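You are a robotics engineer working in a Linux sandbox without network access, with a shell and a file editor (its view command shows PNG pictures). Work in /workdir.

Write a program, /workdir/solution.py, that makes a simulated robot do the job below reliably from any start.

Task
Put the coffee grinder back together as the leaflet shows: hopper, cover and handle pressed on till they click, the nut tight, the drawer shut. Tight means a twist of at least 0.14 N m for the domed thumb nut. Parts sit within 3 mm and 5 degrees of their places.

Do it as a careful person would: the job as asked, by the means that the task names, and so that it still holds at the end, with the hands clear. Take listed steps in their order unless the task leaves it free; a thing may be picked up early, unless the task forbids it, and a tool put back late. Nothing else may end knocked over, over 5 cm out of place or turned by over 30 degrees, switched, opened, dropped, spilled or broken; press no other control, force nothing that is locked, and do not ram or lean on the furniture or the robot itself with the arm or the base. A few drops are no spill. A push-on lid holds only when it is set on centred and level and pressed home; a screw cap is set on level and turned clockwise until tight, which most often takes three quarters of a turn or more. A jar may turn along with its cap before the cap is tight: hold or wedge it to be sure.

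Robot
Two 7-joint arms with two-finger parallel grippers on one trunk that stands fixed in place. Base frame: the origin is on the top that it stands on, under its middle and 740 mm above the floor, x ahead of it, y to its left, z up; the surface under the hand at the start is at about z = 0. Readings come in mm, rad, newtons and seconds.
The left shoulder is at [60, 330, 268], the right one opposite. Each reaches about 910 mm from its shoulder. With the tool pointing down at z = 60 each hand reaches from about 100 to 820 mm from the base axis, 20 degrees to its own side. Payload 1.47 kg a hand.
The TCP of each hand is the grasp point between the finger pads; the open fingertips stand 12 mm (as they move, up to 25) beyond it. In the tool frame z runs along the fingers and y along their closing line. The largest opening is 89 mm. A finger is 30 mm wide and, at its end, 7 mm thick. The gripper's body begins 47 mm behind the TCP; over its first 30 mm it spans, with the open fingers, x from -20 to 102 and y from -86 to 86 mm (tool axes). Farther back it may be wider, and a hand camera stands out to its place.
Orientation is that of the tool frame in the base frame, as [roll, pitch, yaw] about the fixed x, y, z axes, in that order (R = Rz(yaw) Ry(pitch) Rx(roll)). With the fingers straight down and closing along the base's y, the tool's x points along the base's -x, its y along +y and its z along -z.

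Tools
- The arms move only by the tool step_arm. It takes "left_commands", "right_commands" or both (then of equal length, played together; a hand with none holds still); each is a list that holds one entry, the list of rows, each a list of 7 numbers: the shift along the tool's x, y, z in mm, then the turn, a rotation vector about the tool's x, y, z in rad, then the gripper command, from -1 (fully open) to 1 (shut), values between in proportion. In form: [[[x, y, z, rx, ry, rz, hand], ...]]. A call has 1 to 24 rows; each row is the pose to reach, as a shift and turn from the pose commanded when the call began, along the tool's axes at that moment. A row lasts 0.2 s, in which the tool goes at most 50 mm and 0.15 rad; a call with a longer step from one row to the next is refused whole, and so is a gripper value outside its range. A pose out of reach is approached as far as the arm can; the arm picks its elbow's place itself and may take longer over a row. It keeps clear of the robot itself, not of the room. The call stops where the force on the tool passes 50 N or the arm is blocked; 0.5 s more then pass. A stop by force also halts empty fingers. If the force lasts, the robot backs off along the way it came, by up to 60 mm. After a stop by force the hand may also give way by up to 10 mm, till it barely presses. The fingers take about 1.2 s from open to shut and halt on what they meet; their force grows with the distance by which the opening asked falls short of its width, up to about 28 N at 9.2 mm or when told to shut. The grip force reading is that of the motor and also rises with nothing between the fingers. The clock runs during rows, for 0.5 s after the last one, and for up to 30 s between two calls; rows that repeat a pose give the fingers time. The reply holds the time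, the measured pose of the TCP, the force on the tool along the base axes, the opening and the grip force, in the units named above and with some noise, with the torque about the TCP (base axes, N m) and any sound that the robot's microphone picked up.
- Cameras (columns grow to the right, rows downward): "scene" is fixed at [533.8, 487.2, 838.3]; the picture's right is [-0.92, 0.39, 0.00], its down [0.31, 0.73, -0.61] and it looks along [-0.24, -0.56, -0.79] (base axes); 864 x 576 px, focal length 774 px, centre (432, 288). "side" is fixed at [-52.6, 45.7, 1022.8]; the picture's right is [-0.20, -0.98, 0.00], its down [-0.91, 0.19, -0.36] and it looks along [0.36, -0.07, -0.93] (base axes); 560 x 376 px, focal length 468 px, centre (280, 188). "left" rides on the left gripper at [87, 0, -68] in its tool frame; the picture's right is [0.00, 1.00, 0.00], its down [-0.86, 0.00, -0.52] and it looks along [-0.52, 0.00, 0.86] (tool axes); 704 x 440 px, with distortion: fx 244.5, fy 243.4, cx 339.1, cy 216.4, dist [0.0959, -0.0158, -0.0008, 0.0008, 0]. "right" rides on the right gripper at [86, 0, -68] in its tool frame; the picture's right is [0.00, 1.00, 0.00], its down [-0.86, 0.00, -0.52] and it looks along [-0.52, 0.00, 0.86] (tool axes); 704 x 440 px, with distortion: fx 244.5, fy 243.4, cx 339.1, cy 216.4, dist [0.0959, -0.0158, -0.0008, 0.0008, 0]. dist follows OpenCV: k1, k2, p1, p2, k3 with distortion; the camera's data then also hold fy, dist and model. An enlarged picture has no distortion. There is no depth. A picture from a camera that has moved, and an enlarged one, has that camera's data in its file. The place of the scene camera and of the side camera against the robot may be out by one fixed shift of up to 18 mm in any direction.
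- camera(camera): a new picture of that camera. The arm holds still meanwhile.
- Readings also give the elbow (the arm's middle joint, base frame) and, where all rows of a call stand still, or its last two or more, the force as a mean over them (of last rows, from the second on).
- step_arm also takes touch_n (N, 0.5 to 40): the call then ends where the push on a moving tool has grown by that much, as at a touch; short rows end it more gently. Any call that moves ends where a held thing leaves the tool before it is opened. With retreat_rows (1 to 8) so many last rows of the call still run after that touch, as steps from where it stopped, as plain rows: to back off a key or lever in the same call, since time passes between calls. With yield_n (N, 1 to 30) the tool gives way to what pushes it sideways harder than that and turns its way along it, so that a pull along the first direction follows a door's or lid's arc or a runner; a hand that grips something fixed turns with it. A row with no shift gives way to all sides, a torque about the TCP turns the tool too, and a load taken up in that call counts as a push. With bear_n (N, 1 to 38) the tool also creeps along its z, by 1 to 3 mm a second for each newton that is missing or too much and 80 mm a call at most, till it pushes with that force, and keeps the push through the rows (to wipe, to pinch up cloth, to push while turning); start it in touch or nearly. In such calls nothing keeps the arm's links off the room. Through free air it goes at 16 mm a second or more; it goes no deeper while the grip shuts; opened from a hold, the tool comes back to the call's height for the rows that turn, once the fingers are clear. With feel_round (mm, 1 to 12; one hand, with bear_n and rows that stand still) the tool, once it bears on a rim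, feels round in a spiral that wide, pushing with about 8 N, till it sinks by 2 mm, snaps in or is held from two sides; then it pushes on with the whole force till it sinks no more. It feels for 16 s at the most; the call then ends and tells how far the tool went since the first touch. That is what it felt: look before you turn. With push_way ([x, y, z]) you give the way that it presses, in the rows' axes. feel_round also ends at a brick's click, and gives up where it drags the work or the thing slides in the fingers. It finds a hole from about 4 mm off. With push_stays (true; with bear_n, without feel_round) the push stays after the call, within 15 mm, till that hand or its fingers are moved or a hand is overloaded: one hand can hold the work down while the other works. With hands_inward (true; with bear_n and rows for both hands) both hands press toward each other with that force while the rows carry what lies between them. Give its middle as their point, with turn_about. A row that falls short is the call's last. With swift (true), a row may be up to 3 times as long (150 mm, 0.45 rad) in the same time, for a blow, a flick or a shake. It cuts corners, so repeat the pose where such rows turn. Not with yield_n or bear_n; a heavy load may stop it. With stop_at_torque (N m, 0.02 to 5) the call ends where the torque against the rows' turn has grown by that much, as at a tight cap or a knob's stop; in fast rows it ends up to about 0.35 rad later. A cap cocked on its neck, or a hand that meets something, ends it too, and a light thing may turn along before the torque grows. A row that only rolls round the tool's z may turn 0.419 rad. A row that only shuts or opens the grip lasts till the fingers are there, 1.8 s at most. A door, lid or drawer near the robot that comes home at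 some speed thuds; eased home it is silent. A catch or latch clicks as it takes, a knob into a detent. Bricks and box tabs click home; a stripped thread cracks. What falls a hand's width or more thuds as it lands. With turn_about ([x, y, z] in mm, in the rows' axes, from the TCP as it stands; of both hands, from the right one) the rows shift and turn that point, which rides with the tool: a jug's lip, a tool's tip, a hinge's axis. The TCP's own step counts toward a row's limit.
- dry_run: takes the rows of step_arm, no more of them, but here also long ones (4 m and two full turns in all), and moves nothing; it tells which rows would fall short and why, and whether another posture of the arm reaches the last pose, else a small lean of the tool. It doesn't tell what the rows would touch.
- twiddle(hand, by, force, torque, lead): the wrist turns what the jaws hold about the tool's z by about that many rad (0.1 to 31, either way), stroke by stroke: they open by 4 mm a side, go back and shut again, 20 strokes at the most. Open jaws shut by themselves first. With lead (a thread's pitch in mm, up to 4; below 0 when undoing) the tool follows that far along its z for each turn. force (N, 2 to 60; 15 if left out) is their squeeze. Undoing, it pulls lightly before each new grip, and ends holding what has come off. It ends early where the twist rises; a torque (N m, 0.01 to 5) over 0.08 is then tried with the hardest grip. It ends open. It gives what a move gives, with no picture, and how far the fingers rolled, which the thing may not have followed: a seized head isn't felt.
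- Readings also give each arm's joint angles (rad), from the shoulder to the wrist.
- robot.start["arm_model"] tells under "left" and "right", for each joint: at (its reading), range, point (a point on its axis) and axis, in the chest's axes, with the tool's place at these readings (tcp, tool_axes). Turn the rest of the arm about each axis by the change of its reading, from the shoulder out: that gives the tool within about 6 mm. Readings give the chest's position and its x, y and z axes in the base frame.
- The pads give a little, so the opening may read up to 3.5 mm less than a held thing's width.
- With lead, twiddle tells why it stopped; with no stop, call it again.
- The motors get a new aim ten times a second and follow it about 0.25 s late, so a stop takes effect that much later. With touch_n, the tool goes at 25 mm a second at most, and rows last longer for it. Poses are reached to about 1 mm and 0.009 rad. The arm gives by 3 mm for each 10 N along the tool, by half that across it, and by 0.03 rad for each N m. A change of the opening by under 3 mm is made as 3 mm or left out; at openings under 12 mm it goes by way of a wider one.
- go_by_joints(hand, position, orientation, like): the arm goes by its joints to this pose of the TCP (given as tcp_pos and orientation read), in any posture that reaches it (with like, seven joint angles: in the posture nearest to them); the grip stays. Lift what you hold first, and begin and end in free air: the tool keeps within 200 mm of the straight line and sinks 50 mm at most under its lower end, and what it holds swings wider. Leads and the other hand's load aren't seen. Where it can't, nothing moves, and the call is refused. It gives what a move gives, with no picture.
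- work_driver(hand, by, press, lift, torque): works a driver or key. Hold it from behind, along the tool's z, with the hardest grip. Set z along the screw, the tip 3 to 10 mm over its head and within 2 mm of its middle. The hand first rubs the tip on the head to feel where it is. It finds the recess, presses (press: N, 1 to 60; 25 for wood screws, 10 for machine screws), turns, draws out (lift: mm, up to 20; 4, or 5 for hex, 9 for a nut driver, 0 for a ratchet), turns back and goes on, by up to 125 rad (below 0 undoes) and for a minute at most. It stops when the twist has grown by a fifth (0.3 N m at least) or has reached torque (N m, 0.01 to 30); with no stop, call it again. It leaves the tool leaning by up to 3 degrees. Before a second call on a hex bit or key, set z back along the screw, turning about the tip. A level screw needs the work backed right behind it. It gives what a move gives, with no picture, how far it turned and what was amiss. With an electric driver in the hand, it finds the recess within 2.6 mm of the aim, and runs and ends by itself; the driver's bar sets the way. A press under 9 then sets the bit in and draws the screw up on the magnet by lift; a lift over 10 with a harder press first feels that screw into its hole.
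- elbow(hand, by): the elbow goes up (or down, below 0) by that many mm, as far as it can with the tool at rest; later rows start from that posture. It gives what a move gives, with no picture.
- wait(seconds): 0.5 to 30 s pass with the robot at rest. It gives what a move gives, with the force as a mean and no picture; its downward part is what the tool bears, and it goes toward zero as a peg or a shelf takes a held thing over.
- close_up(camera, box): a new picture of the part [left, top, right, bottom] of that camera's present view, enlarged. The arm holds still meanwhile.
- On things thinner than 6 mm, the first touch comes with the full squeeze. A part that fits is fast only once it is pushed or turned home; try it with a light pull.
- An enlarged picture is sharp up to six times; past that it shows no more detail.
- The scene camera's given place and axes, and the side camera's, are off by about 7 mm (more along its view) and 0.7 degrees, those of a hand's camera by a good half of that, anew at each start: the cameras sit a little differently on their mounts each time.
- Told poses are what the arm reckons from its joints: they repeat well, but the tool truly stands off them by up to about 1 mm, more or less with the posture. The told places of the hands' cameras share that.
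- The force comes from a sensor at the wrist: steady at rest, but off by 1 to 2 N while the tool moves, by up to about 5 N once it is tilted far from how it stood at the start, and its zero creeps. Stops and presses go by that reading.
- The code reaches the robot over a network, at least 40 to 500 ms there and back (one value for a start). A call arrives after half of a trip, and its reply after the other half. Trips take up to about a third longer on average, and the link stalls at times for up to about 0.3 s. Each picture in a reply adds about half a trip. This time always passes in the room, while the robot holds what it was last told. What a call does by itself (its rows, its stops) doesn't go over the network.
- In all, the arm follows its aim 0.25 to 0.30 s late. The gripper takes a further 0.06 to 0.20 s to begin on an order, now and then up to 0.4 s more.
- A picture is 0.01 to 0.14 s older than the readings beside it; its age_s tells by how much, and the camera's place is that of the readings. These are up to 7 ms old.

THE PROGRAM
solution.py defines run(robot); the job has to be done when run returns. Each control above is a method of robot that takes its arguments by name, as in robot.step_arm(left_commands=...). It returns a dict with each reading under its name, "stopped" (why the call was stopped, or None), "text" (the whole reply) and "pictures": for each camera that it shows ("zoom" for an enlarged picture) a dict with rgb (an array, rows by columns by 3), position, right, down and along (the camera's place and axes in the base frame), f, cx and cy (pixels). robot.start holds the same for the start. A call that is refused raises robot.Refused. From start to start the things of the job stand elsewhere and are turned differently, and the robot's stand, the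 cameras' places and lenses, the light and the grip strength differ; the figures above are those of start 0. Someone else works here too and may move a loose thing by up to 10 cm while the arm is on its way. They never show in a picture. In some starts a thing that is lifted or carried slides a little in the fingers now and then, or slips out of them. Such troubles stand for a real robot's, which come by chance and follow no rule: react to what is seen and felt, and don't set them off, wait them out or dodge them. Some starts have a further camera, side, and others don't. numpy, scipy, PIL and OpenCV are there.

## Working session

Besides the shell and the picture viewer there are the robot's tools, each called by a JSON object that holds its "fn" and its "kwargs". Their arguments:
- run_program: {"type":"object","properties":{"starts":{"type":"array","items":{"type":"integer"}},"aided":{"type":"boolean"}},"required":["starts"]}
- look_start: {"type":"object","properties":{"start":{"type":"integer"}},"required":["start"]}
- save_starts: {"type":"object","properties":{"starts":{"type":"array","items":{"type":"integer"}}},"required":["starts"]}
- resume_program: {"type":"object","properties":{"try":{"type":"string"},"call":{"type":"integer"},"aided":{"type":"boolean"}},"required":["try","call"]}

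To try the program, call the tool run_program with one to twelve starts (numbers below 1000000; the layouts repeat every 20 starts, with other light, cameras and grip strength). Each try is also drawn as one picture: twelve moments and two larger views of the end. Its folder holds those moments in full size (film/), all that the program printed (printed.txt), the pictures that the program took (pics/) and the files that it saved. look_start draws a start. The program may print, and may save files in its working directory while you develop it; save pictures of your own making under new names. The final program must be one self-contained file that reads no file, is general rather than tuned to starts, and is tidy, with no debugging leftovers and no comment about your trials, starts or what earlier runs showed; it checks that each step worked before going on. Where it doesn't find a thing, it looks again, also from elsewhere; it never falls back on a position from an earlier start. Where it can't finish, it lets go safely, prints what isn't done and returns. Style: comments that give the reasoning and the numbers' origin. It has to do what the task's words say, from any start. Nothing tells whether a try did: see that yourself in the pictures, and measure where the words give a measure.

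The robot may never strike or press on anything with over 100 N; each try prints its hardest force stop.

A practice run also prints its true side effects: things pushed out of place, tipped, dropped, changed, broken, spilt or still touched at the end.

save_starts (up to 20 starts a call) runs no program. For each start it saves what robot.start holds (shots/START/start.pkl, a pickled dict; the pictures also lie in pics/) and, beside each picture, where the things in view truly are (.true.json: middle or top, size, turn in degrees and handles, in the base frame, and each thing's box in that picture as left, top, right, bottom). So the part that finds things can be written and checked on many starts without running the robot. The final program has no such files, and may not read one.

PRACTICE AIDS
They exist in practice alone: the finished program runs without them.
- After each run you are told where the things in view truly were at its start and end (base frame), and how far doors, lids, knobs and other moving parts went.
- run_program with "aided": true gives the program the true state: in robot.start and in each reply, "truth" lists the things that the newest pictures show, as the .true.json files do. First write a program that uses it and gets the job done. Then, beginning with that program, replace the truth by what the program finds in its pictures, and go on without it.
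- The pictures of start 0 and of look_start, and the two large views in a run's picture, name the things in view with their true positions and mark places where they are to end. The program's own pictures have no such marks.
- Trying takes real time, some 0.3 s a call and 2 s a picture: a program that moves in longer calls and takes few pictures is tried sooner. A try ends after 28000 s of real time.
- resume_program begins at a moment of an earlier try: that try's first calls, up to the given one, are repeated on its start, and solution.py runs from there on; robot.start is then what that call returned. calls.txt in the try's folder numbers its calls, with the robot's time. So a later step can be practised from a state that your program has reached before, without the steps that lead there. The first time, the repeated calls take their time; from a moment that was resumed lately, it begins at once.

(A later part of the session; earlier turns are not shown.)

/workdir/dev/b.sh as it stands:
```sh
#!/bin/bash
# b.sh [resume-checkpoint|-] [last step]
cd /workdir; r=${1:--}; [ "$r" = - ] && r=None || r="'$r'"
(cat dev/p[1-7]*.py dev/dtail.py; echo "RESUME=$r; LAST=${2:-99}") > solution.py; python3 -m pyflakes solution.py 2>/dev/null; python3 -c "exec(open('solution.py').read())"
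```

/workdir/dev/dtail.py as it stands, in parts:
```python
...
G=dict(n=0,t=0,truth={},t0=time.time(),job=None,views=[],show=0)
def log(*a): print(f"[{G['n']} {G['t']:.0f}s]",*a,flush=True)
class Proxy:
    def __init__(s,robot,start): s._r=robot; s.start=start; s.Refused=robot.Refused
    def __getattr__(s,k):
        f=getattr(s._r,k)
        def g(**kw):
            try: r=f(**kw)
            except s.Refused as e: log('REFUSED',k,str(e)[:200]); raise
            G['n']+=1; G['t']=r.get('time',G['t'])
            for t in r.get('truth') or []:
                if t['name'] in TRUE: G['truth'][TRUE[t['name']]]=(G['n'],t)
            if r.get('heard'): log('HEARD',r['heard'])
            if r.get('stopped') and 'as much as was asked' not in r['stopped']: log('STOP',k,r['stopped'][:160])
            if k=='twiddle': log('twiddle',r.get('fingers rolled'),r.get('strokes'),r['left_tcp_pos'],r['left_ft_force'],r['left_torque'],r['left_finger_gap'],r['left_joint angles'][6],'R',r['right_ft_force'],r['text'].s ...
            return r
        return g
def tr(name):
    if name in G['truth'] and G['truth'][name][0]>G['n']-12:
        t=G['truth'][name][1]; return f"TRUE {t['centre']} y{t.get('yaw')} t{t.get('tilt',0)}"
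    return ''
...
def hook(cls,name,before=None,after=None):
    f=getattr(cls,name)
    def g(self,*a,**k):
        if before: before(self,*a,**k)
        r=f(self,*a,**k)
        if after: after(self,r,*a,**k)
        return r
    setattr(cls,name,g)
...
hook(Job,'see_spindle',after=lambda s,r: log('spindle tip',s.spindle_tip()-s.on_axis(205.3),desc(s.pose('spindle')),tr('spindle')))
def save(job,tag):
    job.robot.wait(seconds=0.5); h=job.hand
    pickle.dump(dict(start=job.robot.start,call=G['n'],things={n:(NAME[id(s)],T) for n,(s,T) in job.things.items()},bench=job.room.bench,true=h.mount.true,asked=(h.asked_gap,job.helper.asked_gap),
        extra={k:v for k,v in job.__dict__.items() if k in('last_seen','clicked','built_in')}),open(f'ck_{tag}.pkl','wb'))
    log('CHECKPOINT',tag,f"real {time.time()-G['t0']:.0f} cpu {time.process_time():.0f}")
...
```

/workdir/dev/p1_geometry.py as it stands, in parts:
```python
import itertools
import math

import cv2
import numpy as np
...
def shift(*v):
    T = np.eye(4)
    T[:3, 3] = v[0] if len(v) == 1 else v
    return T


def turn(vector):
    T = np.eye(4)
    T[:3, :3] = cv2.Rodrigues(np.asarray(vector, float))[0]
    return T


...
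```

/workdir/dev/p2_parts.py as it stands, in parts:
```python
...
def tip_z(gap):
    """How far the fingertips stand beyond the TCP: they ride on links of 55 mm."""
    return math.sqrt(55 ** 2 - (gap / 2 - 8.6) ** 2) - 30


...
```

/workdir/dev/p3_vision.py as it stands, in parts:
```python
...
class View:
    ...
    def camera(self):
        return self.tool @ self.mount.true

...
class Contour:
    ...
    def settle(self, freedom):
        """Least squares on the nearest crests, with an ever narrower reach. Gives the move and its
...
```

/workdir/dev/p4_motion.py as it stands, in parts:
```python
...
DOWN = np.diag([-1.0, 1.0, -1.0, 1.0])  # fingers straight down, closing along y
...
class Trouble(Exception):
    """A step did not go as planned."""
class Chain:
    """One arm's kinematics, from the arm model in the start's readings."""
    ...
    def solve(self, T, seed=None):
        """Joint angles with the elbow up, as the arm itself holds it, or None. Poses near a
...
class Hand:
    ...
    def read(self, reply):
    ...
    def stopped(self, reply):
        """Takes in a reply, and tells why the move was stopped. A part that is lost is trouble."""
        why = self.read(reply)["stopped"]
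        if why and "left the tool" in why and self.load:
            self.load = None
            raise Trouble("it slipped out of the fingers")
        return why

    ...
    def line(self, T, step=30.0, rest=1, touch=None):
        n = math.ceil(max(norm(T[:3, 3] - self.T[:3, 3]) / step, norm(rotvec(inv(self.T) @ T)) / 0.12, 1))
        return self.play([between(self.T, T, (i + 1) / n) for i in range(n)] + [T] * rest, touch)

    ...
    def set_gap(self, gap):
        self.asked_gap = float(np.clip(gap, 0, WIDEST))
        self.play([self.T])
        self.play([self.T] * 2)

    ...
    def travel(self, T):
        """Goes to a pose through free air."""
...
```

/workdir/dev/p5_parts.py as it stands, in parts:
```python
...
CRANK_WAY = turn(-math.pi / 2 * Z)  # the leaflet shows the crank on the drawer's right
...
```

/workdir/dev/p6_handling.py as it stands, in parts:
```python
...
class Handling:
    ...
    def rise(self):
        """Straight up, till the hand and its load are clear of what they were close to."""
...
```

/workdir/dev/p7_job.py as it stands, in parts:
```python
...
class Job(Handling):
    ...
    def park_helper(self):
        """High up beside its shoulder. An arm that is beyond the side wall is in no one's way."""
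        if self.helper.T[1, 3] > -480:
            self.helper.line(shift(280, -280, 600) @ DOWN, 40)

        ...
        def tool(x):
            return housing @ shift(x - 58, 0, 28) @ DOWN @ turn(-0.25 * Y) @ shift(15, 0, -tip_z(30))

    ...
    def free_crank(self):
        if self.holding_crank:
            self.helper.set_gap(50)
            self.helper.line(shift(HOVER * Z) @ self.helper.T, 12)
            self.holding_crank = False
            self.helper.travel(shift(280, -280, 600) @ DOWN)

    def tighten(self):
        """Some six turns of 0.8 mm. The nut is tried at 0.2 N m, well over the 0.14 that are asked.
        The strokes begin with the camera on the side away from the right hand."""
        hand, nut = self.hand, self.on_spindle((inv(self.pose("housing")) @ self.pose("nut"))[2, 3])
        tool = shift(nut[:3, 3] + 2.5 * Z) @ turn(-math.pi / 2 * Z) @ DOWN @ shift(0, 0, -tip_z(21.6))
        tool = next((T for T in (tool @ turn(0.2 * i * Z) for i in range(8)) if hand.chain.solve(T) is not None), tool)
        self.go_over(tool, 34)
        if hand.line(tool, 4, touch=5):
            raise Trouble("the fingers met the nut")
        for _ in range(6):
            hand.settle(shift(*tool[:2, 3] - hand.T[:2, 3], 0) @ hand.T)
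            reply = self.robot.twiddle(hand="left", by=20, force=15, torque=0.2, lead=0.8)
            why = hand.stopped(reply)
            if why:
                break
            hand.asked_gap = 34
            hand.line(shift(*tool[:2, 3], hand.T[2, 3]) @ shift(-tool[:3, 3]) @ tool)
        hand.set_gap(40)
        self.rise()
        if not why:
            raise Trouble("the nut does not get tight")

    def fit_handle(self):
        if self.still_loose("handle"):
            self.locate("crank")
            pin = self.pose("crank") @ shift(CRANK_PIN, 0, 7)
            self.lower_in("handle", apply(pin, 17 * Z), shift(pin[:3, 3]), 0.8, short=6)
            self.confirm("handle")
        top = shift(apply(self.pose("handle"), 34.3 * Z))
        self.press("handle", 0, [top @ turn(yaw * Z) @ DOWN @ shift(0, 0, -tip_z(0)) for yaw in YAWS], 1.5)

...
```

```bash
cd /workdir; cut -c1-200 runs/035_start0/printed.txt | head -175
```

```text
[332 0s] ===== burr ring
[339 563s]  fit look_closely ring 0.62 e416 [485.9  85.9  26.4] y0.0 t0.3 moved [-0.1 -0.6  0.8] 0.9deg TRUE [486.0, 87.0, 26.0] y-170.0 t0
[339 563s]  fit levelled ring 0.61 e409 [485.7  86.   26. ] y0.0 t0.0 moved [-0.2  0.   0. ] 0.0deg TRUE [486.0, 87.0, 26.0] y-170.0 t0
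[339 563s] pick ring lean 0.00 cost 1.1 gap 68 w 52.2 [ 0.    0.   46.64]
[343 575s]  fit pick ring 0.60 e132 [485.7  85.8  26. ] y0.0 t0.0 moved [ 0.  -0.1  0. ] 0.0deg TRUE [486.0, 87.0, 26.0] y-170.0 t0
[353 587s]  fit seen_in_hand ring 0.65 e125 [485.   85.3  26.9] y0.0 t0.6 moved [-1.  -0.6  0.8] 0.7deg TRUE [486.0, 87.0, 26.0] y-170.0 t0
[354 589s]  gap 51.6
[358 594s]  fit seen_in_hand ring 0.64 e123 [420.2 -56.1 143.8] y15.0 t1.0 moved [-0.   0.2  0.1] 0.2deg TRUE [421.0, -54.0, 142.0] y-155.0 t0
[358 594s]  load [0. 0. 0.] y0.0 t0.0 51.6 TRUE [421.0, -54.0, 142.0] y-155.0 t0
[363 600s]   force [420.4 -55.8 155.3] [-0.8 -1.  -2.3]
[365 607s]  fed ring [-0.2  0.3  0.5]
[374 621s]  fit look_closely ring 0.63 e366 [420.2 -56.3  99.3] y15.0 t0.1 moved [-0.7 -0.9 -0.1] 0.1deg TRUE [421.0, -55.0, 99.0] y-155.0 t0
[375 623s] CHECKPOINT 2 real 669 cpu 10
[375 623s] ===== spindle
[377 625s]  random route left 1
[381 632s]  fit look_closely spindle 0.29 e119 [ 475.1 -181.2   86.4] y-90.0 t0.2 moved [ 0.5 -0.2  0.2] 0.2deg TRUE [475.0, -180.0, 86.0] y-90.0 t0
[381 632s]  fit levelled spindle 0.28 e118 [ 475.1 -181.1   86.2] y-90.0 t0.0 moved [-0.   0.1  0. ] 0.0deg TRUE [475.0, -180.0, 86.0] y-90.0 t0
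[381 632s] pick spindle lean 0.00 cost 0.5 gap 24 w 7.9 [  0.    0.  130.8]
[386 643s]  fit pick spindle 0.38 e66 [ 474.5 -181.1   86.2] y-90.0 t0.0 moved [-0.6 -0.1  0. ] 0.0deg TRUE [475.0, -180.0, 86.0] y-90.0 t0
[394 653s]  fit seen_in_hand spindle 0.23 e22 [ 473.6 -180.6   87.7] y-89.9 t1.7 moved [-1.2  0.6  1.4] 1.6deg TRUE [475.0, -180.0, 86.0] y-90.0 t0
[395 654s]  gap 8.1
[398 657s]  fit seen_in_hand spindle 0.18 e14 [420.3 -55.3 212.3] y-89.9 t1.3 moved [-0.1 -0.2 -2.5] 0.5deg TRUE [421.0, -55.0, 211.0] y-81.0 t0
[398 657s]  load [ 0.4  0.2 -2.5] y-0.0 t0.2 8.1 TRUE [421.0, -55.0, 211.0] y-81.0 t0
[403 663s]   force [420.7 -55.1 251.9] [-0.6 -0.8 -1.6]
[406 678s]  fed spindle [-0.6 -0.6 -0.3]
[416 694s]  fit look_closely spindle 0.31 e113 [421.4 -58.  138.9] y-90.2 t1.7 moved [ 0.4 -1.8  0. ] 1.6deg TRUE [422.0, -57.0, 139.0] y-81.0 t2
[417 696s] CHECKPOINT 3 real 766 cpu 18
[417 696s] ===== hopper
[423 704s]  fit look_closely hopper 0.33 e208 [157.1  83.4  21.1] y0.0 t0.4 moved [0.  0.3 0.4] 0.5deg TRUE [158.0, 84.0, 22.0] y129.0 t0
[423 704s]  fit levelled hopper 0.34 e211 [156.9  83.4  21.6] y0.0 t0.0 moved [-0.2  0.   0. ] 0.0deg TRUE [158.0, 84.0, 22.0] y129.0 t0
[423 704s] pick hopper lean 0.50 cost 3.0 gap 19 w 3.1 [35.79 26.46 63.4 ]
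[428 712s]  fit pick hopper 0.33 e78 [156.5  83.   21.6] y0.0 t0.0 moved [-0.4 -0.4  0. ] 0.0deg TRUE [158.0, 84.0, 22.0] y129.0 t0
[440 725s]  fit seen_in_hand hopper 0.26 e42 [155.4  83.3  23.1] y0.0 t0.6 moved [-0.9 -1.   1.8] 0.7deg TRUE [156.0, 85.0, 22.0] y127.0 t0
[441 727s]  gap 2.9
[445 733s]  fit seen_in_hand hopper 0.18 e21 [420.9 -55.4 260.2] y45.1 t1.8 moved [-0.1  0.7 -0.6] 1.4deg TRUE [420.0, -54.0, 258.0] y172.0 t1
[445 733s]  load [ 0.  0. -0.] y-0.0 t0.0 3.2 TRUE [420.0, -54.0, 258.0] y172.0 t1
[450 738s]   force [427.8 -11.6 282.5] [-0.4 -1.  -1. ]
[456 768s]  fed hopper [1.  0.4 0.6]
[471 789s]  fit look_closely hopper 0.27 e140 [420.6 -56.  127.2] y45.1 t0.2 moved [-1.4 -0.7 -1.3] 0.2deg TRUE [421.0, -55.0, 128.0] y172.0 t0
[481 807s]   force [425.2 -49.  169.1] [ 1.4 -0.3 -1.7]
[483 810s]   force [424.6 -48.7 164.8] [ 1.6 -0.2 -1. ]
[484 812s]   push [424.7 -48.8 164.7] [1.1 0.8 3.1]
[485 813s]   push [425.  -48.9 164.5] [-0.1  1.7  9.2]
[486 814s]   push [424.9 -48.8 164.4] [ 0.6  1.7 13.1]
[487 815s]   push [424.9 -49.1 164.3] [-0.2  3.5 19. ]
[488 816s]   push [424.5 -49.4 164. ] [ 0.4  1.7 22.3]
[489 818s]   push [424.3 -49.3 163.7] [-0.2  1.4 26.2]
[490 820s] HEARD snap
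[490 820s]   push [424.5 -47.7 163.1] [-0.1  4.5 31.9]
[501 834s]  fit look_closely hopper 0.23 e102 [420.5 -55.8 126.5] y45.1 t0.4 moved [-0.1  0.2 -0.7] 0.3deg TRUE [421.0, -54.0, 127.0] y172.0 t0
[502 835s] CHECKPOINT 4 real 958 cpu 26
[502 835s] ===== cover
[511 848s]  fit look_closely cover 0.36 e143 [317.4 221.8  19.6] y0.0 t2.0 moved [-0.8 -0.4 -0.2] 0.8deg TRUE [318.0, 223.0, 20.0] y-85.0 t2
[511 848s]  fit levelled cover 0.20 e56 [317.4 221.8  18.5] y0.0 t0.0 moved [-0.1  0.1  0. ] 0.0deg TRUE [318.0, 223.0, 20.0] y-85.0 t2
[518 856s]  fit see_spindle spindle 0.40 e130 [420.5 -55.8 139.2] y-83.9 t0.2 moved [-0.5 -0.1  0.1] 6.4deg TRUE [421.0, -55.0, 139.0] y-81.0 t0
[518 856s] spindle tip [-0.8  -0.23  0.  ] [420.7 -55.9  63.1] y-81.7 t0.2 TRUE [421.0, -55.0, 139.0] y-81.0 t0
[518 856s] pick cover lean 0.20 cost 1.7 gap 41 w 25 [-2.07  3.58 53.38]
[524 866s]  fit pick cover 0.36 e48 [317.2 222.1  19.6] y0.0 t2.0 moved [-0.2  0.3  0. ] 0.0deg TRUE [318.0, 223.0, 20.0] y-85.0 t2
[534 878s]  fit seen_in_hand cover 0.28 e23 [316.  221.9  21.1] y0.0 t0.6 moved [-1.3 -0.2  1.4] 0.9deg TRUE [317.0, 223.0, 20.0] y-84.0 t2
[535 880s]  gap 25.2
[539 885s]  fit seen_in_hand cover 0.37 e34 [419.1 -56.9 257.6] y29.8 t2.6 moved [-0.5  0.6 -0.2] 2.0deg TRUE [420.0, -55.0, 255.0] y-54.0 t1
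[539 885s]  load [-0.7  1.2 -0.2] y0.0 t2.0 25.2 TRUE [420.0, -55.0, 255.0] y-54.0 t1
[544 890s]   force [416.9 -54.1 273. ] [-1.  -0.3 -1.2]
[549 911s]   force [417.4 -53.2 197.9] [-1.  -0.1 -1.1]
[550 913s]  fed cover [ 0.6  0.3 -0. ]
[559 927s]  fit look_closely cover 0.35 e132 [420.9 -56.3 161.1] y30.0 t0.6 moved [-0.7 -1.   0.5] 0.4deg TRUE [421.0, -55.0, 161.0] y-54.0 t0
[565 935s]  fit see_spindle spindle 0.37 e87 [420.6 -56.  139.4] y-83.0 t0.1 moved [-0.5 -0.3  0.2] 1.3deg TRUE [421.0, -55.0, 139.0] y-81.0 t0
[565 935s] spindle tip [-0.66 -0.24  0.  ] [420.7 -56.   63.2] y-81.9 t0.1 TRUE [421.0, -55.0, 139.0] y-81.0 t0
[572 947s]   force [420.4 -56.  208.9] [-1.2  0.1 -0.3]
[574 950s]   force [420.3 -56.1 204.8] [-1.3  0.2  0.3]
[575 951s]   push [420.4 -56.1 204.7] [-1.1  0.3  2.3]
[576 952s]   push [420.5 -56.2 204.7] [-2.4  1.5  5.5]
[577 954s]   push [420.3 -56.2 204.6] [-1.5  1.   6.6]
[578 955s]   push [420.5 -56.  204.6] [-2.3  0.9  9.1]
[579 956s]   push [420.6 -56.  204.5] [-3.   1.3 10.7]
[580 957s]   push [420.5 -56.  204.5] [-2.8  1.4 13. ]
[581 959s]   push [420.6 -56.1 204.4] [-3.1  1.9 14.4]
[582 960s] HEARD snap
[582 960s]   push [420.  -55.7 203.5] [-2.7  2.3 14.6]
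[590 973s]  fit look_closely cover 0.37 e128 [420.7 -56.  160.3] y30.0 t0.5 moved [-0.2  0.3 -0.9] 0.3deg TRUE [421.0, -55.0, 160.0] y-54.0 t0
[591 975s] CHECKPOINT 5 real 1164 cpu 36
[591 975s] ===== collar
[598 985s]  fit look_closely collar 0.48 e172 [ 474.9 -251.4   20.3] y0.0 t0.6 moved [-0.4 -0.3  1.7] 2.9deg TRUE [475.0, -250.0, 20.0] y-90.0 t0
[598 985s]  fit levelled collar 0.47 e170 [ 474.9 -251.5   20.1] y0.0 t0.0 moved [ 0.  -0.1  0. ] 0.0deg TRUE [475.0, -250.0, 20.0] y-90.0 t0
[606 998s]  fit see_spindle spindle 0.42 e85 [420.9 -55.8 139.4] y-81.5 t0.2 moved [-0.2 -0.1  0.3] 0.5deg TRUE [421.0, -55.0, 139.0] y-81.0 t0
[606 998s] spindle tip [-0.38 -0.17  0.  ] [421.1 -55.6  63.2] y-81.5 t0.2 TRUE [421.0, -55.0, 139.0] y-81.0 t0
[606 998s] pick collar lean 0.00 cost 1.3 gap 46 w 29.7 [ 0.    0.   25.74]
[612 1010s]  fit pick collar 0.48 e60 [ 474.5 -250.6   20.1] y0.0 t0.0 moved [-0.3  0.9  0. ] 0.0deg TRUE [475.0, -250.0, 20.0] y-90.0 t0
[621 1020s]  fit seen_in_hand collar 0.51 e44 [ 474.2 -251.2   21.2] y0.1 t0.3 moved [-0.6 -0.   1.7] 0.3deg TRUE [475.0, -250.0, 20.0] y-90.0 t0
[622 1022s]  gap 29.9
[626 1028s]  fit seen_in_hand collar 0.46 e39 [419.4 -57.  243.6] y38.4 t1.1 moved [-0.6 -0.5  0.6] 0.8deg TRUE [420.0, -55.0, 242.0] y-59.0 t0
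[626 1028s]  load [0. 0. 0.] y0.0 t0.0 29.6 TRUE [420.0, -55.0, 242.0] y-59.0 t0
[631 1034s]   force [420.5 -56.  245.5] [-1.1  0.4 -0.4]
[634 1046s]  fed collar [ 0.2  0.  -0.4]
[643 1060s]  fit look_closely collar 0.44 e140 [420.1 -55.9 182.7] y38.4 t0.5 moved [-0.9 -0.1  1. ] 0.5deg TRUE [421.0, -55.0, 182.0] y-59.0 t0
[644 1062s] CHECKPOINT 6 real 1283 cpu 45
[644 1062s] ===== washer
[652 1073s]  fit look_closely washer 0.52 e155 [ 415.  -251.5   20.1] y0.0 t0.4 moved [ 0.1 -0.6  1. ] 1.9deg TRUE [415.0, -250.0, 20.0] y-90.0 t0
[652 1073s]  fit levelled washer 0.52 e155 [ 415.  -251.5   20. ] y0.0 t0.0 moved [-0. -0.  0.] 0.0deg TRUE [415.0, -250.0, 20.0] y-90.0 t0
[658 1082s]  fit see_spindle spindle 0.35 e61 [420.5 -55.9 139.3] y-82.5 t0.2 moved [-0.5 -0.2  0.1] 0.9deg TRUE [421.0, -55.0, 139.0] y-81.0 t0
[658 1082s] spindle tip [-0.69 -0.37  0.  ] [420.6 -55.8  63.1] y-82.9 t0.1 TRUE [421.0, -55.0, 139.0] y-81.0 t0
[658 1082s] pick washer lean 0.00 cost 2.7 gap 38 w 22.1 [ 0.   0.  25.7]
[663 1092s]  fit pick washer 0.53 e55 [ 414.4 -251.5   20. ] y0.0 t0.0 moved [-0.5  0.   0. ] 0.0deg TRUE [415.0, -250.0, 20.0] y-90.0 t0
[675 1106s]  fit seen_in_hand washer 0.51 e35 [ 412.8 -251.9   19.8] y0.1 t1.2 moved [-1.1 -0.9  0. ] 0.9deg TRUE [414.0, -251.0, 20.0] y-90.0 t0
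[676 1108s]  gap 22.0
[679 1111s]  fit seen_in_hand washer 0.58 e42 [419.1 -56.9 239. ] y7.2 t0.5 moved [ 0.   0.1 -0.5] 0.4deg TRUE [421.0, -56.0, 239.0] y-100.0 t1
[679 1111s]  load [0. 0. 0.] y0.0 t0.0 22.0 TRUE [421.0, -56.0, 239.0] y-100.0 t1
[684 1117s]   force [420.4 -56.1 245.5] [-1.2  0.5 -0.6]
[686 1126s]  fed washer [-0.1  0.2  0.4]
[695 1140s]  fit look_closely washer 0.47 e94 [420.6 -57.1 188.8] y7.2 t1.9 moved [ 0.3 -1.3  0.2] 1.9deg TRUE [421.0, -56.0, 189.0] y-100.0 t0
[696 1142s] CHECKPOINT 7 real 1405 cpu 53
[696 1142s] ===== crank
[704 1155s]  fit look_closely crank 0.40 e258 [ 429.7 -325.5   17.6] y-95.4 t7.1 moved [-0.3 -0.1  1.1] 0.5deg TRUE [430.0, -324.0, 18.0] y-95.0 t7
[704 1155s]  matches crank True (0.42 e92 [ 430. -325.   18.] t7) (0.13 e8 [ 393. -297.   13.] t10) (0.10 e1 [ 394. -299.    9.] t6)
[704 1155s]  fit look_closely crank 0.40 e255 [ 429.7 -325.5   17.7] y-95.4 t7.0 moved [ 0.   0.  -0.1] 0.1deg TRUE [430.0, -324.0, 18.0] y-95.0 t7
[704 1155s]  fit look_closely crank 0.11 e10 [ 392.7 -296.8   13.6] y180.0 t10.7 moved [-0.1  0.4  0.3] 2.1deg TRUE [430.0, -324.0, 18.0] y-95.0 t7
[712 1169s]  fit see_spindle spindle 0.36 e59 [420.8 -55.8 139.6] y-81.9 t0.3 moved [-0.2 -0.1  0.5] 1.1deg TRUE [421.0, -55.0, 139.0] y-81.0 t0
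[712 1169s] spindle tip [-0.54 -0.24  0.  ] [421.1 -55.6  63.5] y-82.4 t0.2 TRUE [421.0, -55.0, 139.0] y-81.0 t0
[712 1169s] pick crank lean 0.20 cost 1.6 gap 36 w 20.2 [ 4.11  0.   29.5 ]
[718 1178s]  fit pick crank 0.46 e84 [ 429.4 -325.1   17.6] y-95.3 t7.1 moved [-0.2  0.4  0. ] 0.1deg TRUE [430.0, -324.0, 18.0] y-95.0 t7
[730 1191s]  fit seen_in_hand crank 0.42 e56 [ 428.9 -325.4   18.4] y-95.2 t7.4 moved [-0.4  0.1  0.5] 0.8deg TRUE [430.0, -324.0, 18.0] y-95.0 t7
[731 1193s]  gap 20.0
[734 1197s]  fit seen_in_hand crank 0.41 e54 [424.2 -92.  248. ] y-82.4 t2.5 moved [-0.5  0.1 -1.9] 2.0deg TRUE [425.0, -91.0, 249.0] y-82.0 t0
[734 1197s]  load [-0.5  0.  -0.6] y0.0 t2.0 20.0 TRUE [425.0, -91.0, 249.0] y-82.0 t0
[739 1202s]   force [420.2 -59.  249.6] [-0.7  0.9 -1.5]
[741 1211s]  fed crank [ 0.3 -0.1 -0.1]
[752 1230s]  fit look_closely crank 0.43 e267 [420.9 -94.1 200.5] y-89.8 t4.3 moved [-0.  -1.  -1.9] 4.1deg TRUE [421.0, -93.0, 201.0] y-90.0 t5
[753 1231s] CHECKPOINT 8 real 1520 cpu 59
[753 1231s] ===== nut
[762 1245s]  fit look_closely nut 0.47 e116 [ 402.  -198.1   18.6] y0.0 t0.9 moved [0.2 0.1 1. ] 3.5deg TRUE [402.0, -197.0, 20.0] y-85.0 t0
[762 1245s]  fit levelled nut 0.43 e106 [ 401.9 -198.3   19.5] y0.0 t0.0 moved [-0.1 -0.2  0. ] 0.0deg TRUE [402.0, -197.0, 20.0] y-85.0 t0
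[769 1254s]  fit see_spindle spindle 0.46 e26 [420.8 -56.2 139.3] y-83.1 t0.5 moved [-0.3 -0.5  0.2] 0.8deg TRUE [421.0, -55.0, 139.0] y-90.0 t0
[769 1254s] spindle tip [-0.5  -1.15  0.  ] [421.  -55.5  63.1] y-127.9 t0.5 TRUE [421.0, -55.0, 139.0] y-90.0 t0
[769 1254s] pick nut lean 0.20 cost 2.4 gap 38 w 21.6 [-3.85  3.85 29.51]
[776 1266s]  fit pick nut 0.46 e39 [ 401.6 -198.7   19.5] y0.0 t0.0 moved [-0.3 -0.4  0. ] 0.0deg TRUE [402.0, -197.0, 20.0] y-85.0 t0
[786 1278s]  fit seen_in_hand nut 0.33 e15 [ 400.9 -199.1   19.7] y0.0 t1.2 moved [-1.1 -0.7  0.2] 1.1deg TRUE [402.0, -198.0, 20.0] y-85.0 t0
[787 1281s]  gap 22.0
[791 1285s]  fit seen_in_hand nut 0.39 e19 [419.1 -57.2 247.5] y-7.8 t2.7 moved [-0.2  0.2  0.2] 1.8deg TRUE [420.0, -56.0, 247.0] y-93.0 t0
[791 1285s]  load [ 0. -0.  0.] y-0.0 t0.0 22.0 TRUE [420.0, -56.0, 247.0] y-93.0 t0
[793 1288s]   force [417.3 -52.8 248.9] [-1.4  0.9 -1.1]
[794 1291s]  fed nut [0.5 0.8 0.4]
[803 1305s]  fit look_closely nut 0.45 e114 [420.2 -56.7 217.9] y-7.8 t0.4 moved [-0.9 -0.7 -1. ] 0.3deg TRUE [421.0, -55.0, 219.0] y-93.0 t0
[809 1314s]  fit look_closely crank 0.37 e198 [420.8 -94.1 200.3] y-89.0 t4.6 moved [-0.   0.  -0.2] 1.0deg TRUE [421.0, -93.0, 200.0] y-89.0 t5
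[813 1324s]  random route right 3
[834 1421s] twiddle 20.001 7 [421.6, -55.2, 232.1] [-0.9, 0.6, -0.9] [-0.09, -0.13, 0.03] 32.8 -1.813 R [-0.1, -0.1, 0.1] : 7
[840 1492s] twiddle 15.359 6 [422.7, -54.9, 229.9] [-0.8, 0.8, -1.0] [-0.12, -0.11, 0.03] 32.8 -3.037 R [-0.4, -0.4, 0.2] : 6
[846 1548s] STOP twiddle it turns too hard, or the strokes slip, at about 0.19 N m
[846 1548s] twiddle 4.468 5 [423.0, -56.1, 229.8] [-1.0, 0.6, -1.0] [-0.1, -0.15, 0.02] 32.8 -2.327 R [-0.6, -0.1, 0.0]  slip, at about 0.19 N m
Trying again: there is no free way for the arm
[854 1559s]  random route left 4
[865 1572s]  fit look_closely nut 0.47 e111 [421.1 -56.8 213.5] y-7.8 t1.6 moved [ 1.  -0.1 -4.4] 1.4deg TRUE [422.0, -56.0, 214.0] y82.0 t1
[872 1585s]  fit look_closely crank 0.24 e107 [421.3 -93.7 202.1] y-90.7 t0.7 moved [ 0.7  0.  -0.1] 0.9deg TRUE [422.0, -93.0, 202.0] y-91.0 t1
[892 1630s] STOP twiddle the twist at the wrist rose to the torque asked for
[892 1630s] twiddle 0.279 2 [420.6, -56.3, 230.4] [-0.9, 0.9, -1.0] [-0.13, -0.12, 0.02] 32.8 2.147 R [-0.3, -0.1, -0.1] : 2
stopped: the twist at the wrist rose to the torque asked for
Trying again: there is no free way for the arm
[909 1657s]  fit look_closely nut 0.44 e101 [420.4 -56.6 213.3] y-7.8 t1.5 moved [-0.7  0.1 -0.3] 0.7deg TRUE [421.0, -56.0, 214.0] y65.0 t1
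[916 1670s]  fit look_closely crank 0.21 e75 [422.5 -93.6 201.9] y-86.8 t1.1 moved [ 1.9  0.1 -0.3] 3.4deg TRUE [423.0, -93.0, 202.0] y-87.0 t1
[932 1711s] STOP twiddle the twist at the wrist rose to the torque asked for
[932 1711s] twiddle 0.122 2 [421.0, -56.5, 230.5] [-0.6, 0.8, -1.1] [-0.12, -0.08, 0.03] 32.8 2.091 R [-0.2, -0.2, 0.1] : 2
stopped: the twist at the wrist rose to the torque asked for
Trying again: there is no free way for the arm
[949 1735s]  fit look_closely nut 0.42 e89 [421.  -56.7 213.2] y-7.8 t2.0 moved [ 0.6 -0.1 -0. ] 0.8deg TRUE [421.0, -56.0, 214.0] y58.0 t1
[956 1749s]  fit look_closely crank 0.23 e94 [421.9 -94.  202. ] y-88.8 t0.7 moved [ 1.3 -0.3 -0.2] 1.5deg TRUE [422.0, -93.0, 202.0] y-89.0 t1
[976 1794s] STOP twiddle the twist at the wrist rose to the torque asked for
[976 1794s] twiddle 0.017 2 [420.6, -56.6, 231.9] [-0.7, 1.2, -0.8] [-0.18, -0.11, 0.03] 32.8 2.178 R [-0.2, 0.3, -0.1] : 2
stopped: the twist at the wrist rose to the torque asked for
Trying again: there is no free way for the arm
[993 1818s]  fit look_closely nut 0.44 e94 [420.6 -56.6 213. ] y-7.8 t1.1 moved [-0.4  0.1 -0.2] 1.0deg TRUE [421.0, -56.0, 214.0] y47.0 t1
[1000 1831s]  fit look_closely crank 0.22 e85 [421.8 -94.  201.9] y-88.3 t0.5 moved [ 1.3 -0.2 -0.3] 1.8deg TRUE [422.0, -93.0, 202.0] y-88.0 t1
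[1016 1872s] STOP twiddle the twist at the wrist rose to the torque asked for
[1016 1872s] twiddle 0.297 2 [420.9, -57.1, 230.6] [-0.6, 1.1, -0.7] [-0.16, -0.1, 0.02] 33.6 2.049 R [0.1, 0.4, 0.2] : 2
stopped: the twist at the wrist rose to the torque asked for
Trying again: there is no free way for the arm
[1033 1896s]  fit look_closely nut 0.44 e95 [420.9 -56.7 213.1] y-7.8 t1.5 moved [ 0.3 -0.   0. ] 0.7deg TRUE [421.0, -56.0, 214.0] y39.0 t1
```

View /workdir/runs/035_start0/film.png

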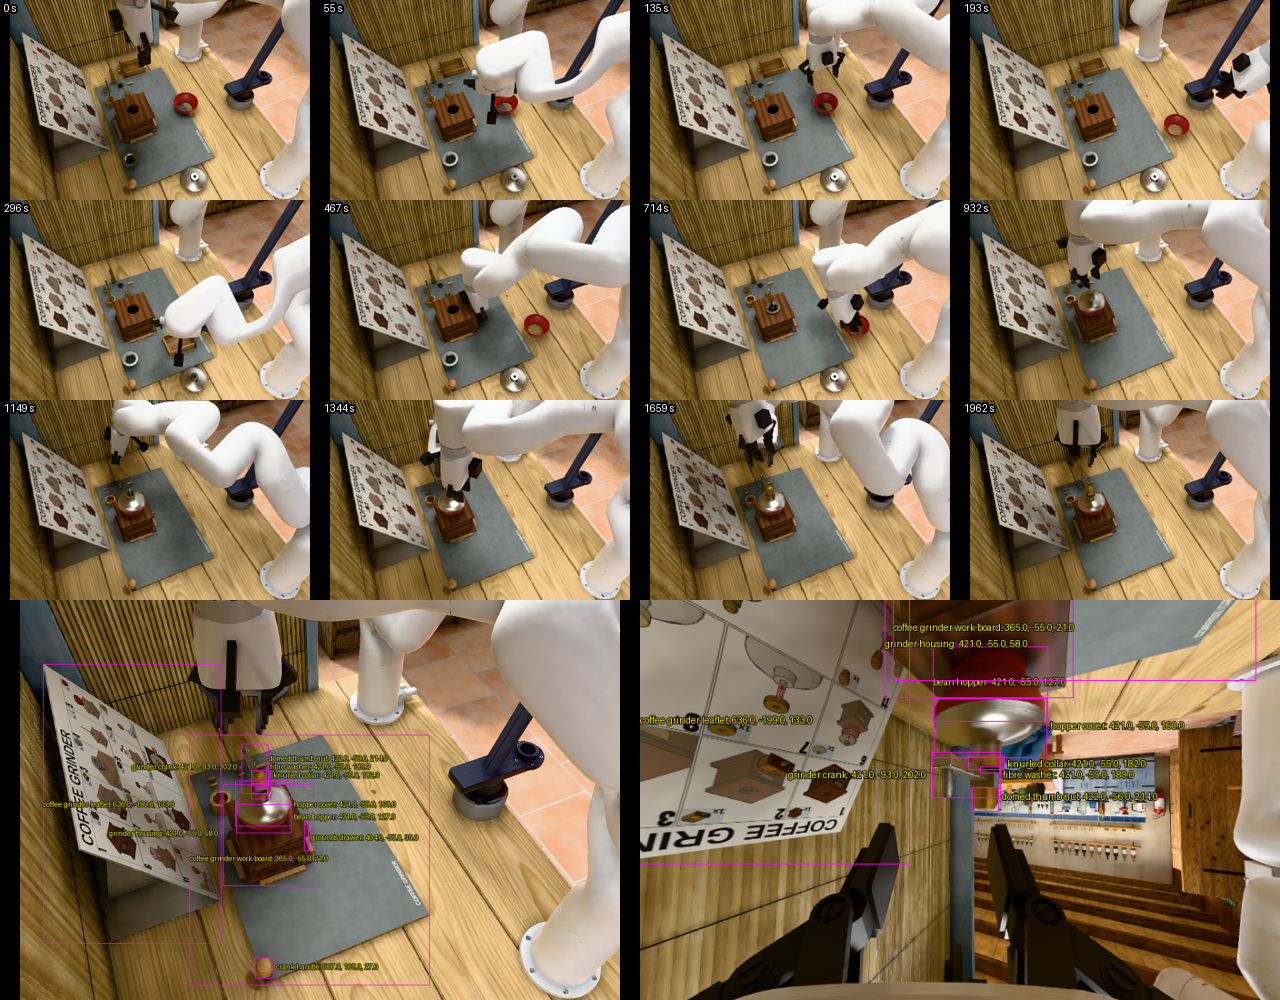

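```bash
cd /workdir; cat > dev/t19.py <<'E'
exec(open('/workdir/dev/dv.py').read())
d=pickle.load(open('runs/035_start0/ck_8.pkl','rb')); c=Chain(d['start'],'right')
print(c.range.T)
for p in ((280,-280,600),(300,-280,560),(330,-260,560),(330,-250,520),(300,-250,500),(340,-250,480)):
    q=c.solve(shift(*p)@DOWN); print(p,q)
E
python3 dev/t19.py; sed -n 1,3p runs/034_start0/calls.txt; grep -n "" runs/035_start0/calls.txt | sed -n '808,860p' | tr '\n' ';'
```

```text
[[-3.05 -2.02 -3.05 -0.05 -3.05 -1.66 -3.05]
 [ 3.05  2.06  3.05  3.16  3.05  3.11  3.05]]
(280, -280, 600) None
(300, -280, 560) None
(330, -260, 560) None
(330, -250, 520) None
(300, -250, 500) None
(340, -250, 480) None
1 2.0 s step_arm
2 3.2 s go_by_joints
3 3.3 s close_up
808:808 1314.3 s go_by_joints;809:809 1314.5 s close_up;810:810 1318.0 s go_by_joints;811:811 1321.3 s go_by_joints;812:812 1322.7 s step_arm;813:813 1323.7 s step_arm;814:814 1325.4 s go_by_joints;815:815 1326.8 s go_by_joints;816:816 1328.3 s go_by_joints;817:817 1331.5 s step_arm;818:818 1332.5 s step_arm;819:819 1333.5 s step_arm;820:820 1334.6 s step_arm;821:821 1335.8 s step_arm;822:822 1337.2 s step_arm;823:823 1338.3 s step_arm;824:824 1340.5 s step_arm;825:825 1344.3 s go_by_joints;826:826 1347.9 s go_by_joints;827:827 1348.7 s step_arm;828:828 1349.7 s step_arm;829:829 1353.0 s step_arm;830:830 1354.0 s step_arm;831:831 1355.0 s step_arm;832:832 1356.1 s step_arm;833:833 1357.1 s step_arm;834:834 1420.9 s twiddle;835:835 1425.3 s step_arm;836:836 1426.3 s step_arm;837:837 1427.4 s step_arm;838:838 1428.4 s step_arm;839:839 1429.4 s step_arm;840:840 1492.4 s twiddle;841:841 1493.9 s step_arm;842:842 1494.9 s step_arm;843:843 1495.9 s step_arm;844:844 1497.0 s step_arm;845:845 1498.0 s step_arm;846:846 1547.5 s twiddle;847:847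 1548.7 s step_arm;848:848 1549.8 s step_arm;849:849 1551.4 s step_arm;850:850 1552.8 s step_arm;851:851 1553.9 s step_arm;852:852 1555.5 s step_arm;853:853 1557.2 s step_arm;854:854 1558.8 s step_arm;855:855 1561.6 s go_by_joints;856:856 1563.0 s go_by_joints;857:857 1564.3 s go_by_joints;858:858 1565.5 s go_by_joints;859:859 1565.6 s close_up;860:860 1567.4 s go_by_joints;
```

```bash
cd /workdir; cat > dev/t19.py <<'E'
exec(open('/workdir/dev/dv.py').read())
d=pickle.load(open('runs/035_start0/ck_8.pkl','rb')); c=Chain(d['start'],'right')
print(d['start']['right_joint angles'], c.at, c.axes, c.points, c.tool)
q0=np.array(d['start']['right_joint angles'])
for p in ((280,-280,600),(300,-280,560),(330,-250,520),(340,-250,480)):
  for yaw in (0,1,2,3,-1,-2):
    T=shift(*p)@turn(yaw*Z)@DOWN; print(p,yaw,c.solve(T),c.solve(T,q0))
st=(shift(75, 3, 2) @ turn((math.pi - 0.45) * Z) @ DOWN @ turn(-1.0 * Y) @ shift(0, 0, -tip_z(21)))
T=shift(421,-55,190)@CRANK_WAY@st; print(c.solve(T))
for s in range(20):
    S=pickle.load(open(f'shots/{s}/start.pkl','rb')); print(s,S['right_tcp_pos'],S['right_orientation'],S['right_joint angles'],S['left_tcp_pos'])
E
python3 dev/t19.py
```

```text
[-0.925, -0.899, 0.44, 2.203, 0.347, 1.777, 2.574] [-0.92 -0.9   0.44  2.2   0.35  1.78  2.57] [[ 0.    0.    1.  ]
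 [ 0.8   0.6   0.  ]
 [-0.47  0.62  0.62]
 [ 0.56  0.76 -0.33]
 [ 0.83 -0.52  0.2 ]
 [ 0.54  0.84  0.  ]
 [-0.    0.   -1.  ]] [[  60.33 -329.88  267.9 ]
 [  60.33 -329.88  267.9 ]
 [ -77.84 -146.83  450.2 ]
 [ -42.24 -156.92  487.4 ]
 [ 242.22 -306.5   628.9 ]
 [ 242.22 -306.5   628.9 ]
 [ 306.34 -347.18  531.9 ]] [[  -1.     -0.     -0.    306.34]
 [  -0.      1.      0.   -347.18]
 [   0.      0.     -1.    382.1 ]
 [   0.      0.      0.      1.  ]]
(280, -280, 600) 0 None None
(280, -280, 600) 1 [-0.07 -0.37  0.15  1.2   0.07  2.3   2.26] [-0.07 -0.37  0.15  1.2   0.07  2.3   2.26]
(280, -280, 600) 2 [-0.07 -0.37  0.15  1.2   0.07  2.3   1.26] [-0.07 -0.37  0.15  1.2   0.07  2.3   1.26]
(280, -280, 600) 3 [-0.07 -0.37  0.15  1.2   0.07  2.3   0.26] [-0.07 -0.37  0.15  1.2   0.07  2.3   0.26]
(280, -280, 600) -1 [-0.07 -0.37  0.15  1.2   0.07  2.3  -2.02] [-0.07 -0.37  0.15  1.2   0.07  2.3  -2.03]
(280, -280, 600) -2 [-0.07 -0.37  0.15  1.2   0.07  2.3  -1.03] [-0.07 -0.37  0.15  1.2   0.07  2.3  -1.03]
(300, -280, 560) 0 None None
(300, -280, 560) 1 [-0.09 -0.45  0.15  1.43  0.08  2.15  2.23] [-0.09 -0.45  0.15  1.43  0.08  2.15  2.23]
(300, -280, 560) 2 [-0.09 -0.45  0.15  1.43  0.08  2.15  1.23] [-0.09 -0.45  0.15  1.43  0.08  2.15  1.23]
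(300, -280, 560) 3 [-0.09 -0.45  0.15  1.43  0.08  2.15  0.23] [-0.09 -0.45  0.15  1.43  0.08  2.15  0.23]
(300, -280, 560) -1 [-0.09 -0.45  0.15  1.43  0.08  2.15 -2.05] [-0.09 -0.45  0.15  1.43  0.08  2.15 -2.05]
(300, -280, 560) -2 [-0.09 -0.45  0.15  1.43  0.08  2.15 -1.05] [-0.09 -0.45  0.15  1.43  0.08  2.15 -1.05]
(330, -250, 520) 0 None None
(330, -250, 520) 1 [ 0.03 -0.44  0.15  1.58  0.07  2.    2.34] [ 0.03 -0.44  0.15  1.58  0.07  2.    2.34]
(330, -250, 520) 2 [ 0.03 -0.44  0.15  1.58  0.07  2.    1.34] [ 0.03 -0.44  0.15  1.58  0.07  2.    1.34]
(330, -250, 520) 3 [ 0.03 -0.44  0.15  1.58  0.07  2.    0.34] [ 0.03 -0.44  0.15  1.58  0.07  2.    0.34]
(330, -250, 520) -1 [ 0.03 -0.44  0.15  1.58  0.07  2.   -1.95] [ 0.03 -0.44  0.15  1.58  0.07  2.   -1.95]
(330, -250, 520) -2 [ 0.03 -0.44  0.15  1.58  0.07  2.   -0.95] [ 0.03 -0.44  0.15  1.58  0.07  2.   -0.95]
(340, -250, 480) 0 None None
(340, -250, 480) 1 [ 0.03 -0.49  0.15  1.75  0.07  1.87  2.32] [ 0.03 -0.49  0.15  1.75  0.07  1.87  2.32]
(340, -250, 480) 2 [ 0.03 -0.49  0.15  1.75  0.07  1.87  1.32] [ 0.03 -0.49  0.15  1.75  0.07  1.87  1.32]
(340, -250, 480) 3 [ 0.03 -0.49  0.15  1.75  0.07  1.87  0.32] [ 0.03 -0.49  0.15  1.75  0.07  1.87  0.32]
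(340, -250, 480) -1 [ 0.03 -0.49  0.15  1.75  0.07  1.87 -1.96] [ 0.03 -0.49  0.15  1.75  0.07  1.87 -1.96]
(340, -250, 480) -2 [ 0.03 -0.49  0.15  1.75  0.07  1.87 -0.96] [ 0.03 -0.49  0.15  1.75  0.07  1.87 -0.96]
[ 0.02 -0.46  0.15  2.79  1.54  0.81  1.02]
0 [306.2, -347.2, 382.2] [3.141, 0.0, -3.14] [-0.925, -0.899, 0.44, 2.203, 0.347, 1.777, 2.574] [390.7, -25.5, 390.4]
1 [320.7, -391.0, 357.2] [3.141, 0.002, 3.14] [-1.042, -0.85, 0.471, 2.253, 0.351, 1.672, 2.464] [387.0, -60.8, 292.8]
2 [211.9, -581.1, 308.1] [3.141, 0.0, 3.141] [0.733, -1.491, -0.719, 2.25, -0.888, 2.133, -3.06] [384.9, 72.4, 333.3]
3 [303.9, -348.1, 356.2] [3.14, 0.0, -3.142] [-1.14, -1.033, 0.531, 2.279, 0.464, 1.803, 2.409] [462.6, -8.9, 303.0]
4 [336.5, -317.6, 371.0] [-3.14, 0.0, -3.14] [0.878, -0.808, -0.485, 2.189, -0.347, 1.693, -2.658] [390.4, -23.3, 360.0]
5 [201.5, -588.1, 352.0] [-3.141, 0.002, 3.141] [0.794, -1.44, -0.642, 2.107, -0.855, 2.232, -3.06] [392.0, 4.3, 391.7]
6 [365.4, -389.5, 352.9] [3.141, 0.0, 3.141] [-0.913, -0.667, 0.485, 2.183, 0.293, 1.567, 2.621] [462.9, 3.2, 334.8]
7 [314.8, -339.2, 334.0] [-3.142, 0.0, 3.141] [-1.147, -1.063, 0.588, 2.33, 0.518, 1.765, 2.419] [515.3, 11.6, 329.3]
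8 [331.4, -322.6, 358.8] [3.141, 0.0, -3.14] [-0.826, -0.85, 0.496, 2.239, 0.368, 1.681, 2.7] [319.2, 27.8, 397.0]
9 [186.8, -711.0, 267.5] [-3.135, 0.0, 3.142] [0.941, -0.803, -1.515, 1.682, 2.335, -1.529, -0.51] [384.4, -76.2, 366.7]
10 [400.1, -353.4, 289.1] [-3.142, 0.0, -3.14] [-0.935, -0.635, 0.67, 2.293, 0.382, 1.386, 2.698] [462.2, 23.4, 323.5]
11 [317.9, -229.2, 375.6] [-3.14, 0.0, -3.141] [0.613, -0.672, -0.15, 2.19, -0.094, 1.618, -2.651] [319.2, 31.1, 368.8]
12 [372.9, -273.8, 329.6] [-3.141, 0.0, -3.142] [-0.888, -0.813, 0.698, 2.22, 0.485, 1.599, 2.791] [385.4, 68.0, 291.8]
13 [390.2, -364.1, 317.6] [-3.141, 0.0, 3.141] [-0.963, -0.66, 0.625, 2.238, 0.368, 1.473, 2.658] [317.8, -40.4, 396.9]
14 [320.9, -224.1, 373.6] [3.141, 0.0, 3.142] [0.602, -0.656, -0.14, 2.189, -0.086, 1.604, -2.653] [387.0, 59.0, 289.6]
15 [197.8, -589.3, 342.8] [-3.141, 0.0, 3.141] [0.787, -1.473, -0.648, 2.136, -0.869, 2.236, -3.061] [386.4, 62.4, 313.5]
16 [351.5, -402.0, 324.4] [3.142, 0.0, -3.142] [-0.873, -0.698, 0.438, 2.299, 0.278, 1.494, 2.594] [391.1, -26.1, 381.0]
17 [414.2, -337.4, 303.5] [-3.141, 0.002, 3.14] [-1.028, -0.646, 0.759, 2.213, 0.431, 1.44, 2.705] [387.1, 61.7, 328.8]
18 [380.5, -349.5, 347.4] [3.14, 0.003, 3.14] [-0.986, -0.714, 0.618, 2.171, 0.391, 1.583, 2.655] [462.9, 22.6, 311.7]
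19 [350.3, -302.4, 328.7] [3.142, 0.0, -3.141] [-0.803, -0.827, 0.576, 2.292, 0.414, 1.588, 2.761] [391.6, -1.8, 385.8]
```

```bash
cd /workdir; python3 - <<'E'
p='dev/p7_job.py'; s=open(p).read()
def rep(a,b):
    global s
    assert s.count(a)==1,(s.count(a),a)
    s=s.replace(a,b)
rep('''            self.helper.travel(shift(280, -280, 600) @ DOWN)
''','''            self.helper.travel(self.PARK @ turn(math.pi * Z))
''')
rep("self.helper.line(shift(280, -280, 600) @ DOWN, 40)","self.helper.line(self.PARK, 40)")
rep('''step=6)

    def __init__''','''step=6)
    PARK = shift(280, -280, 600) @ DOWN

    def __init__''')
a=s.index("        for _ in range(6):\n            hand.settle(shift(*tool[:2, 3]"); b=s.index("    def fit_handle")
s=s[:a]+'''        twists = []
        while len(twists) < 8 and sum(twist > 0.16 for twist in twists) < 2:
            hand.settle(shift(*tool[:2, 3] - hand.T[:2, 3], 0) @ hand.T)
            why = hand.stopped(self.robot.twiddle(hand="left", by=31, force=15, torque=0.2, lead=0.8)) or ""
            slip = re.search(r"([0-9.]+) N m", why)
            twists.append(0.2 if "torque asked for" in why else float(slip[1]) if slip else 0)
        hand.set_gap(40)
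        self.rise()
        if max(twists) < 0.16:
            raise Trouble("the nut does not get tight")

'''+s[b:]
open(p,'w').write(s)
p='dev/p1_geometry.py'; s=open(p).read()
rep("import math\n","import math\nimport re\n")
open(p,'w').write(s)
p='dev/dtail.py'; s=open(p).read()
rep("r['text'].split('strokes')[-1][:300])\n","'')\n            if k=='twiddle': peek(s)\n")
rep("def tr(name):",'''def peek(robot):
    if 'truth' in robot.start or G['truth']:
        robot.camera(camera='scene'); log('  peek',' | '.join(n+' '+tr(n)[5:] for n in('housing','hopper','cover','spindle','crank','nut','handle')))
def tr(name):''')
s=s.replace("def save(job,tag):","hook(Job,'free_crank',after=lambda s,r: peek(s.robot))\nhook(Job,'press',after=lambda s,r,*a: peek(s.robot))\ndef save(job,tag):")
open(p,'w').write(s)
E
dev/b.sh 035_start0/ck_8.pkl
```

```text
(no output)
```

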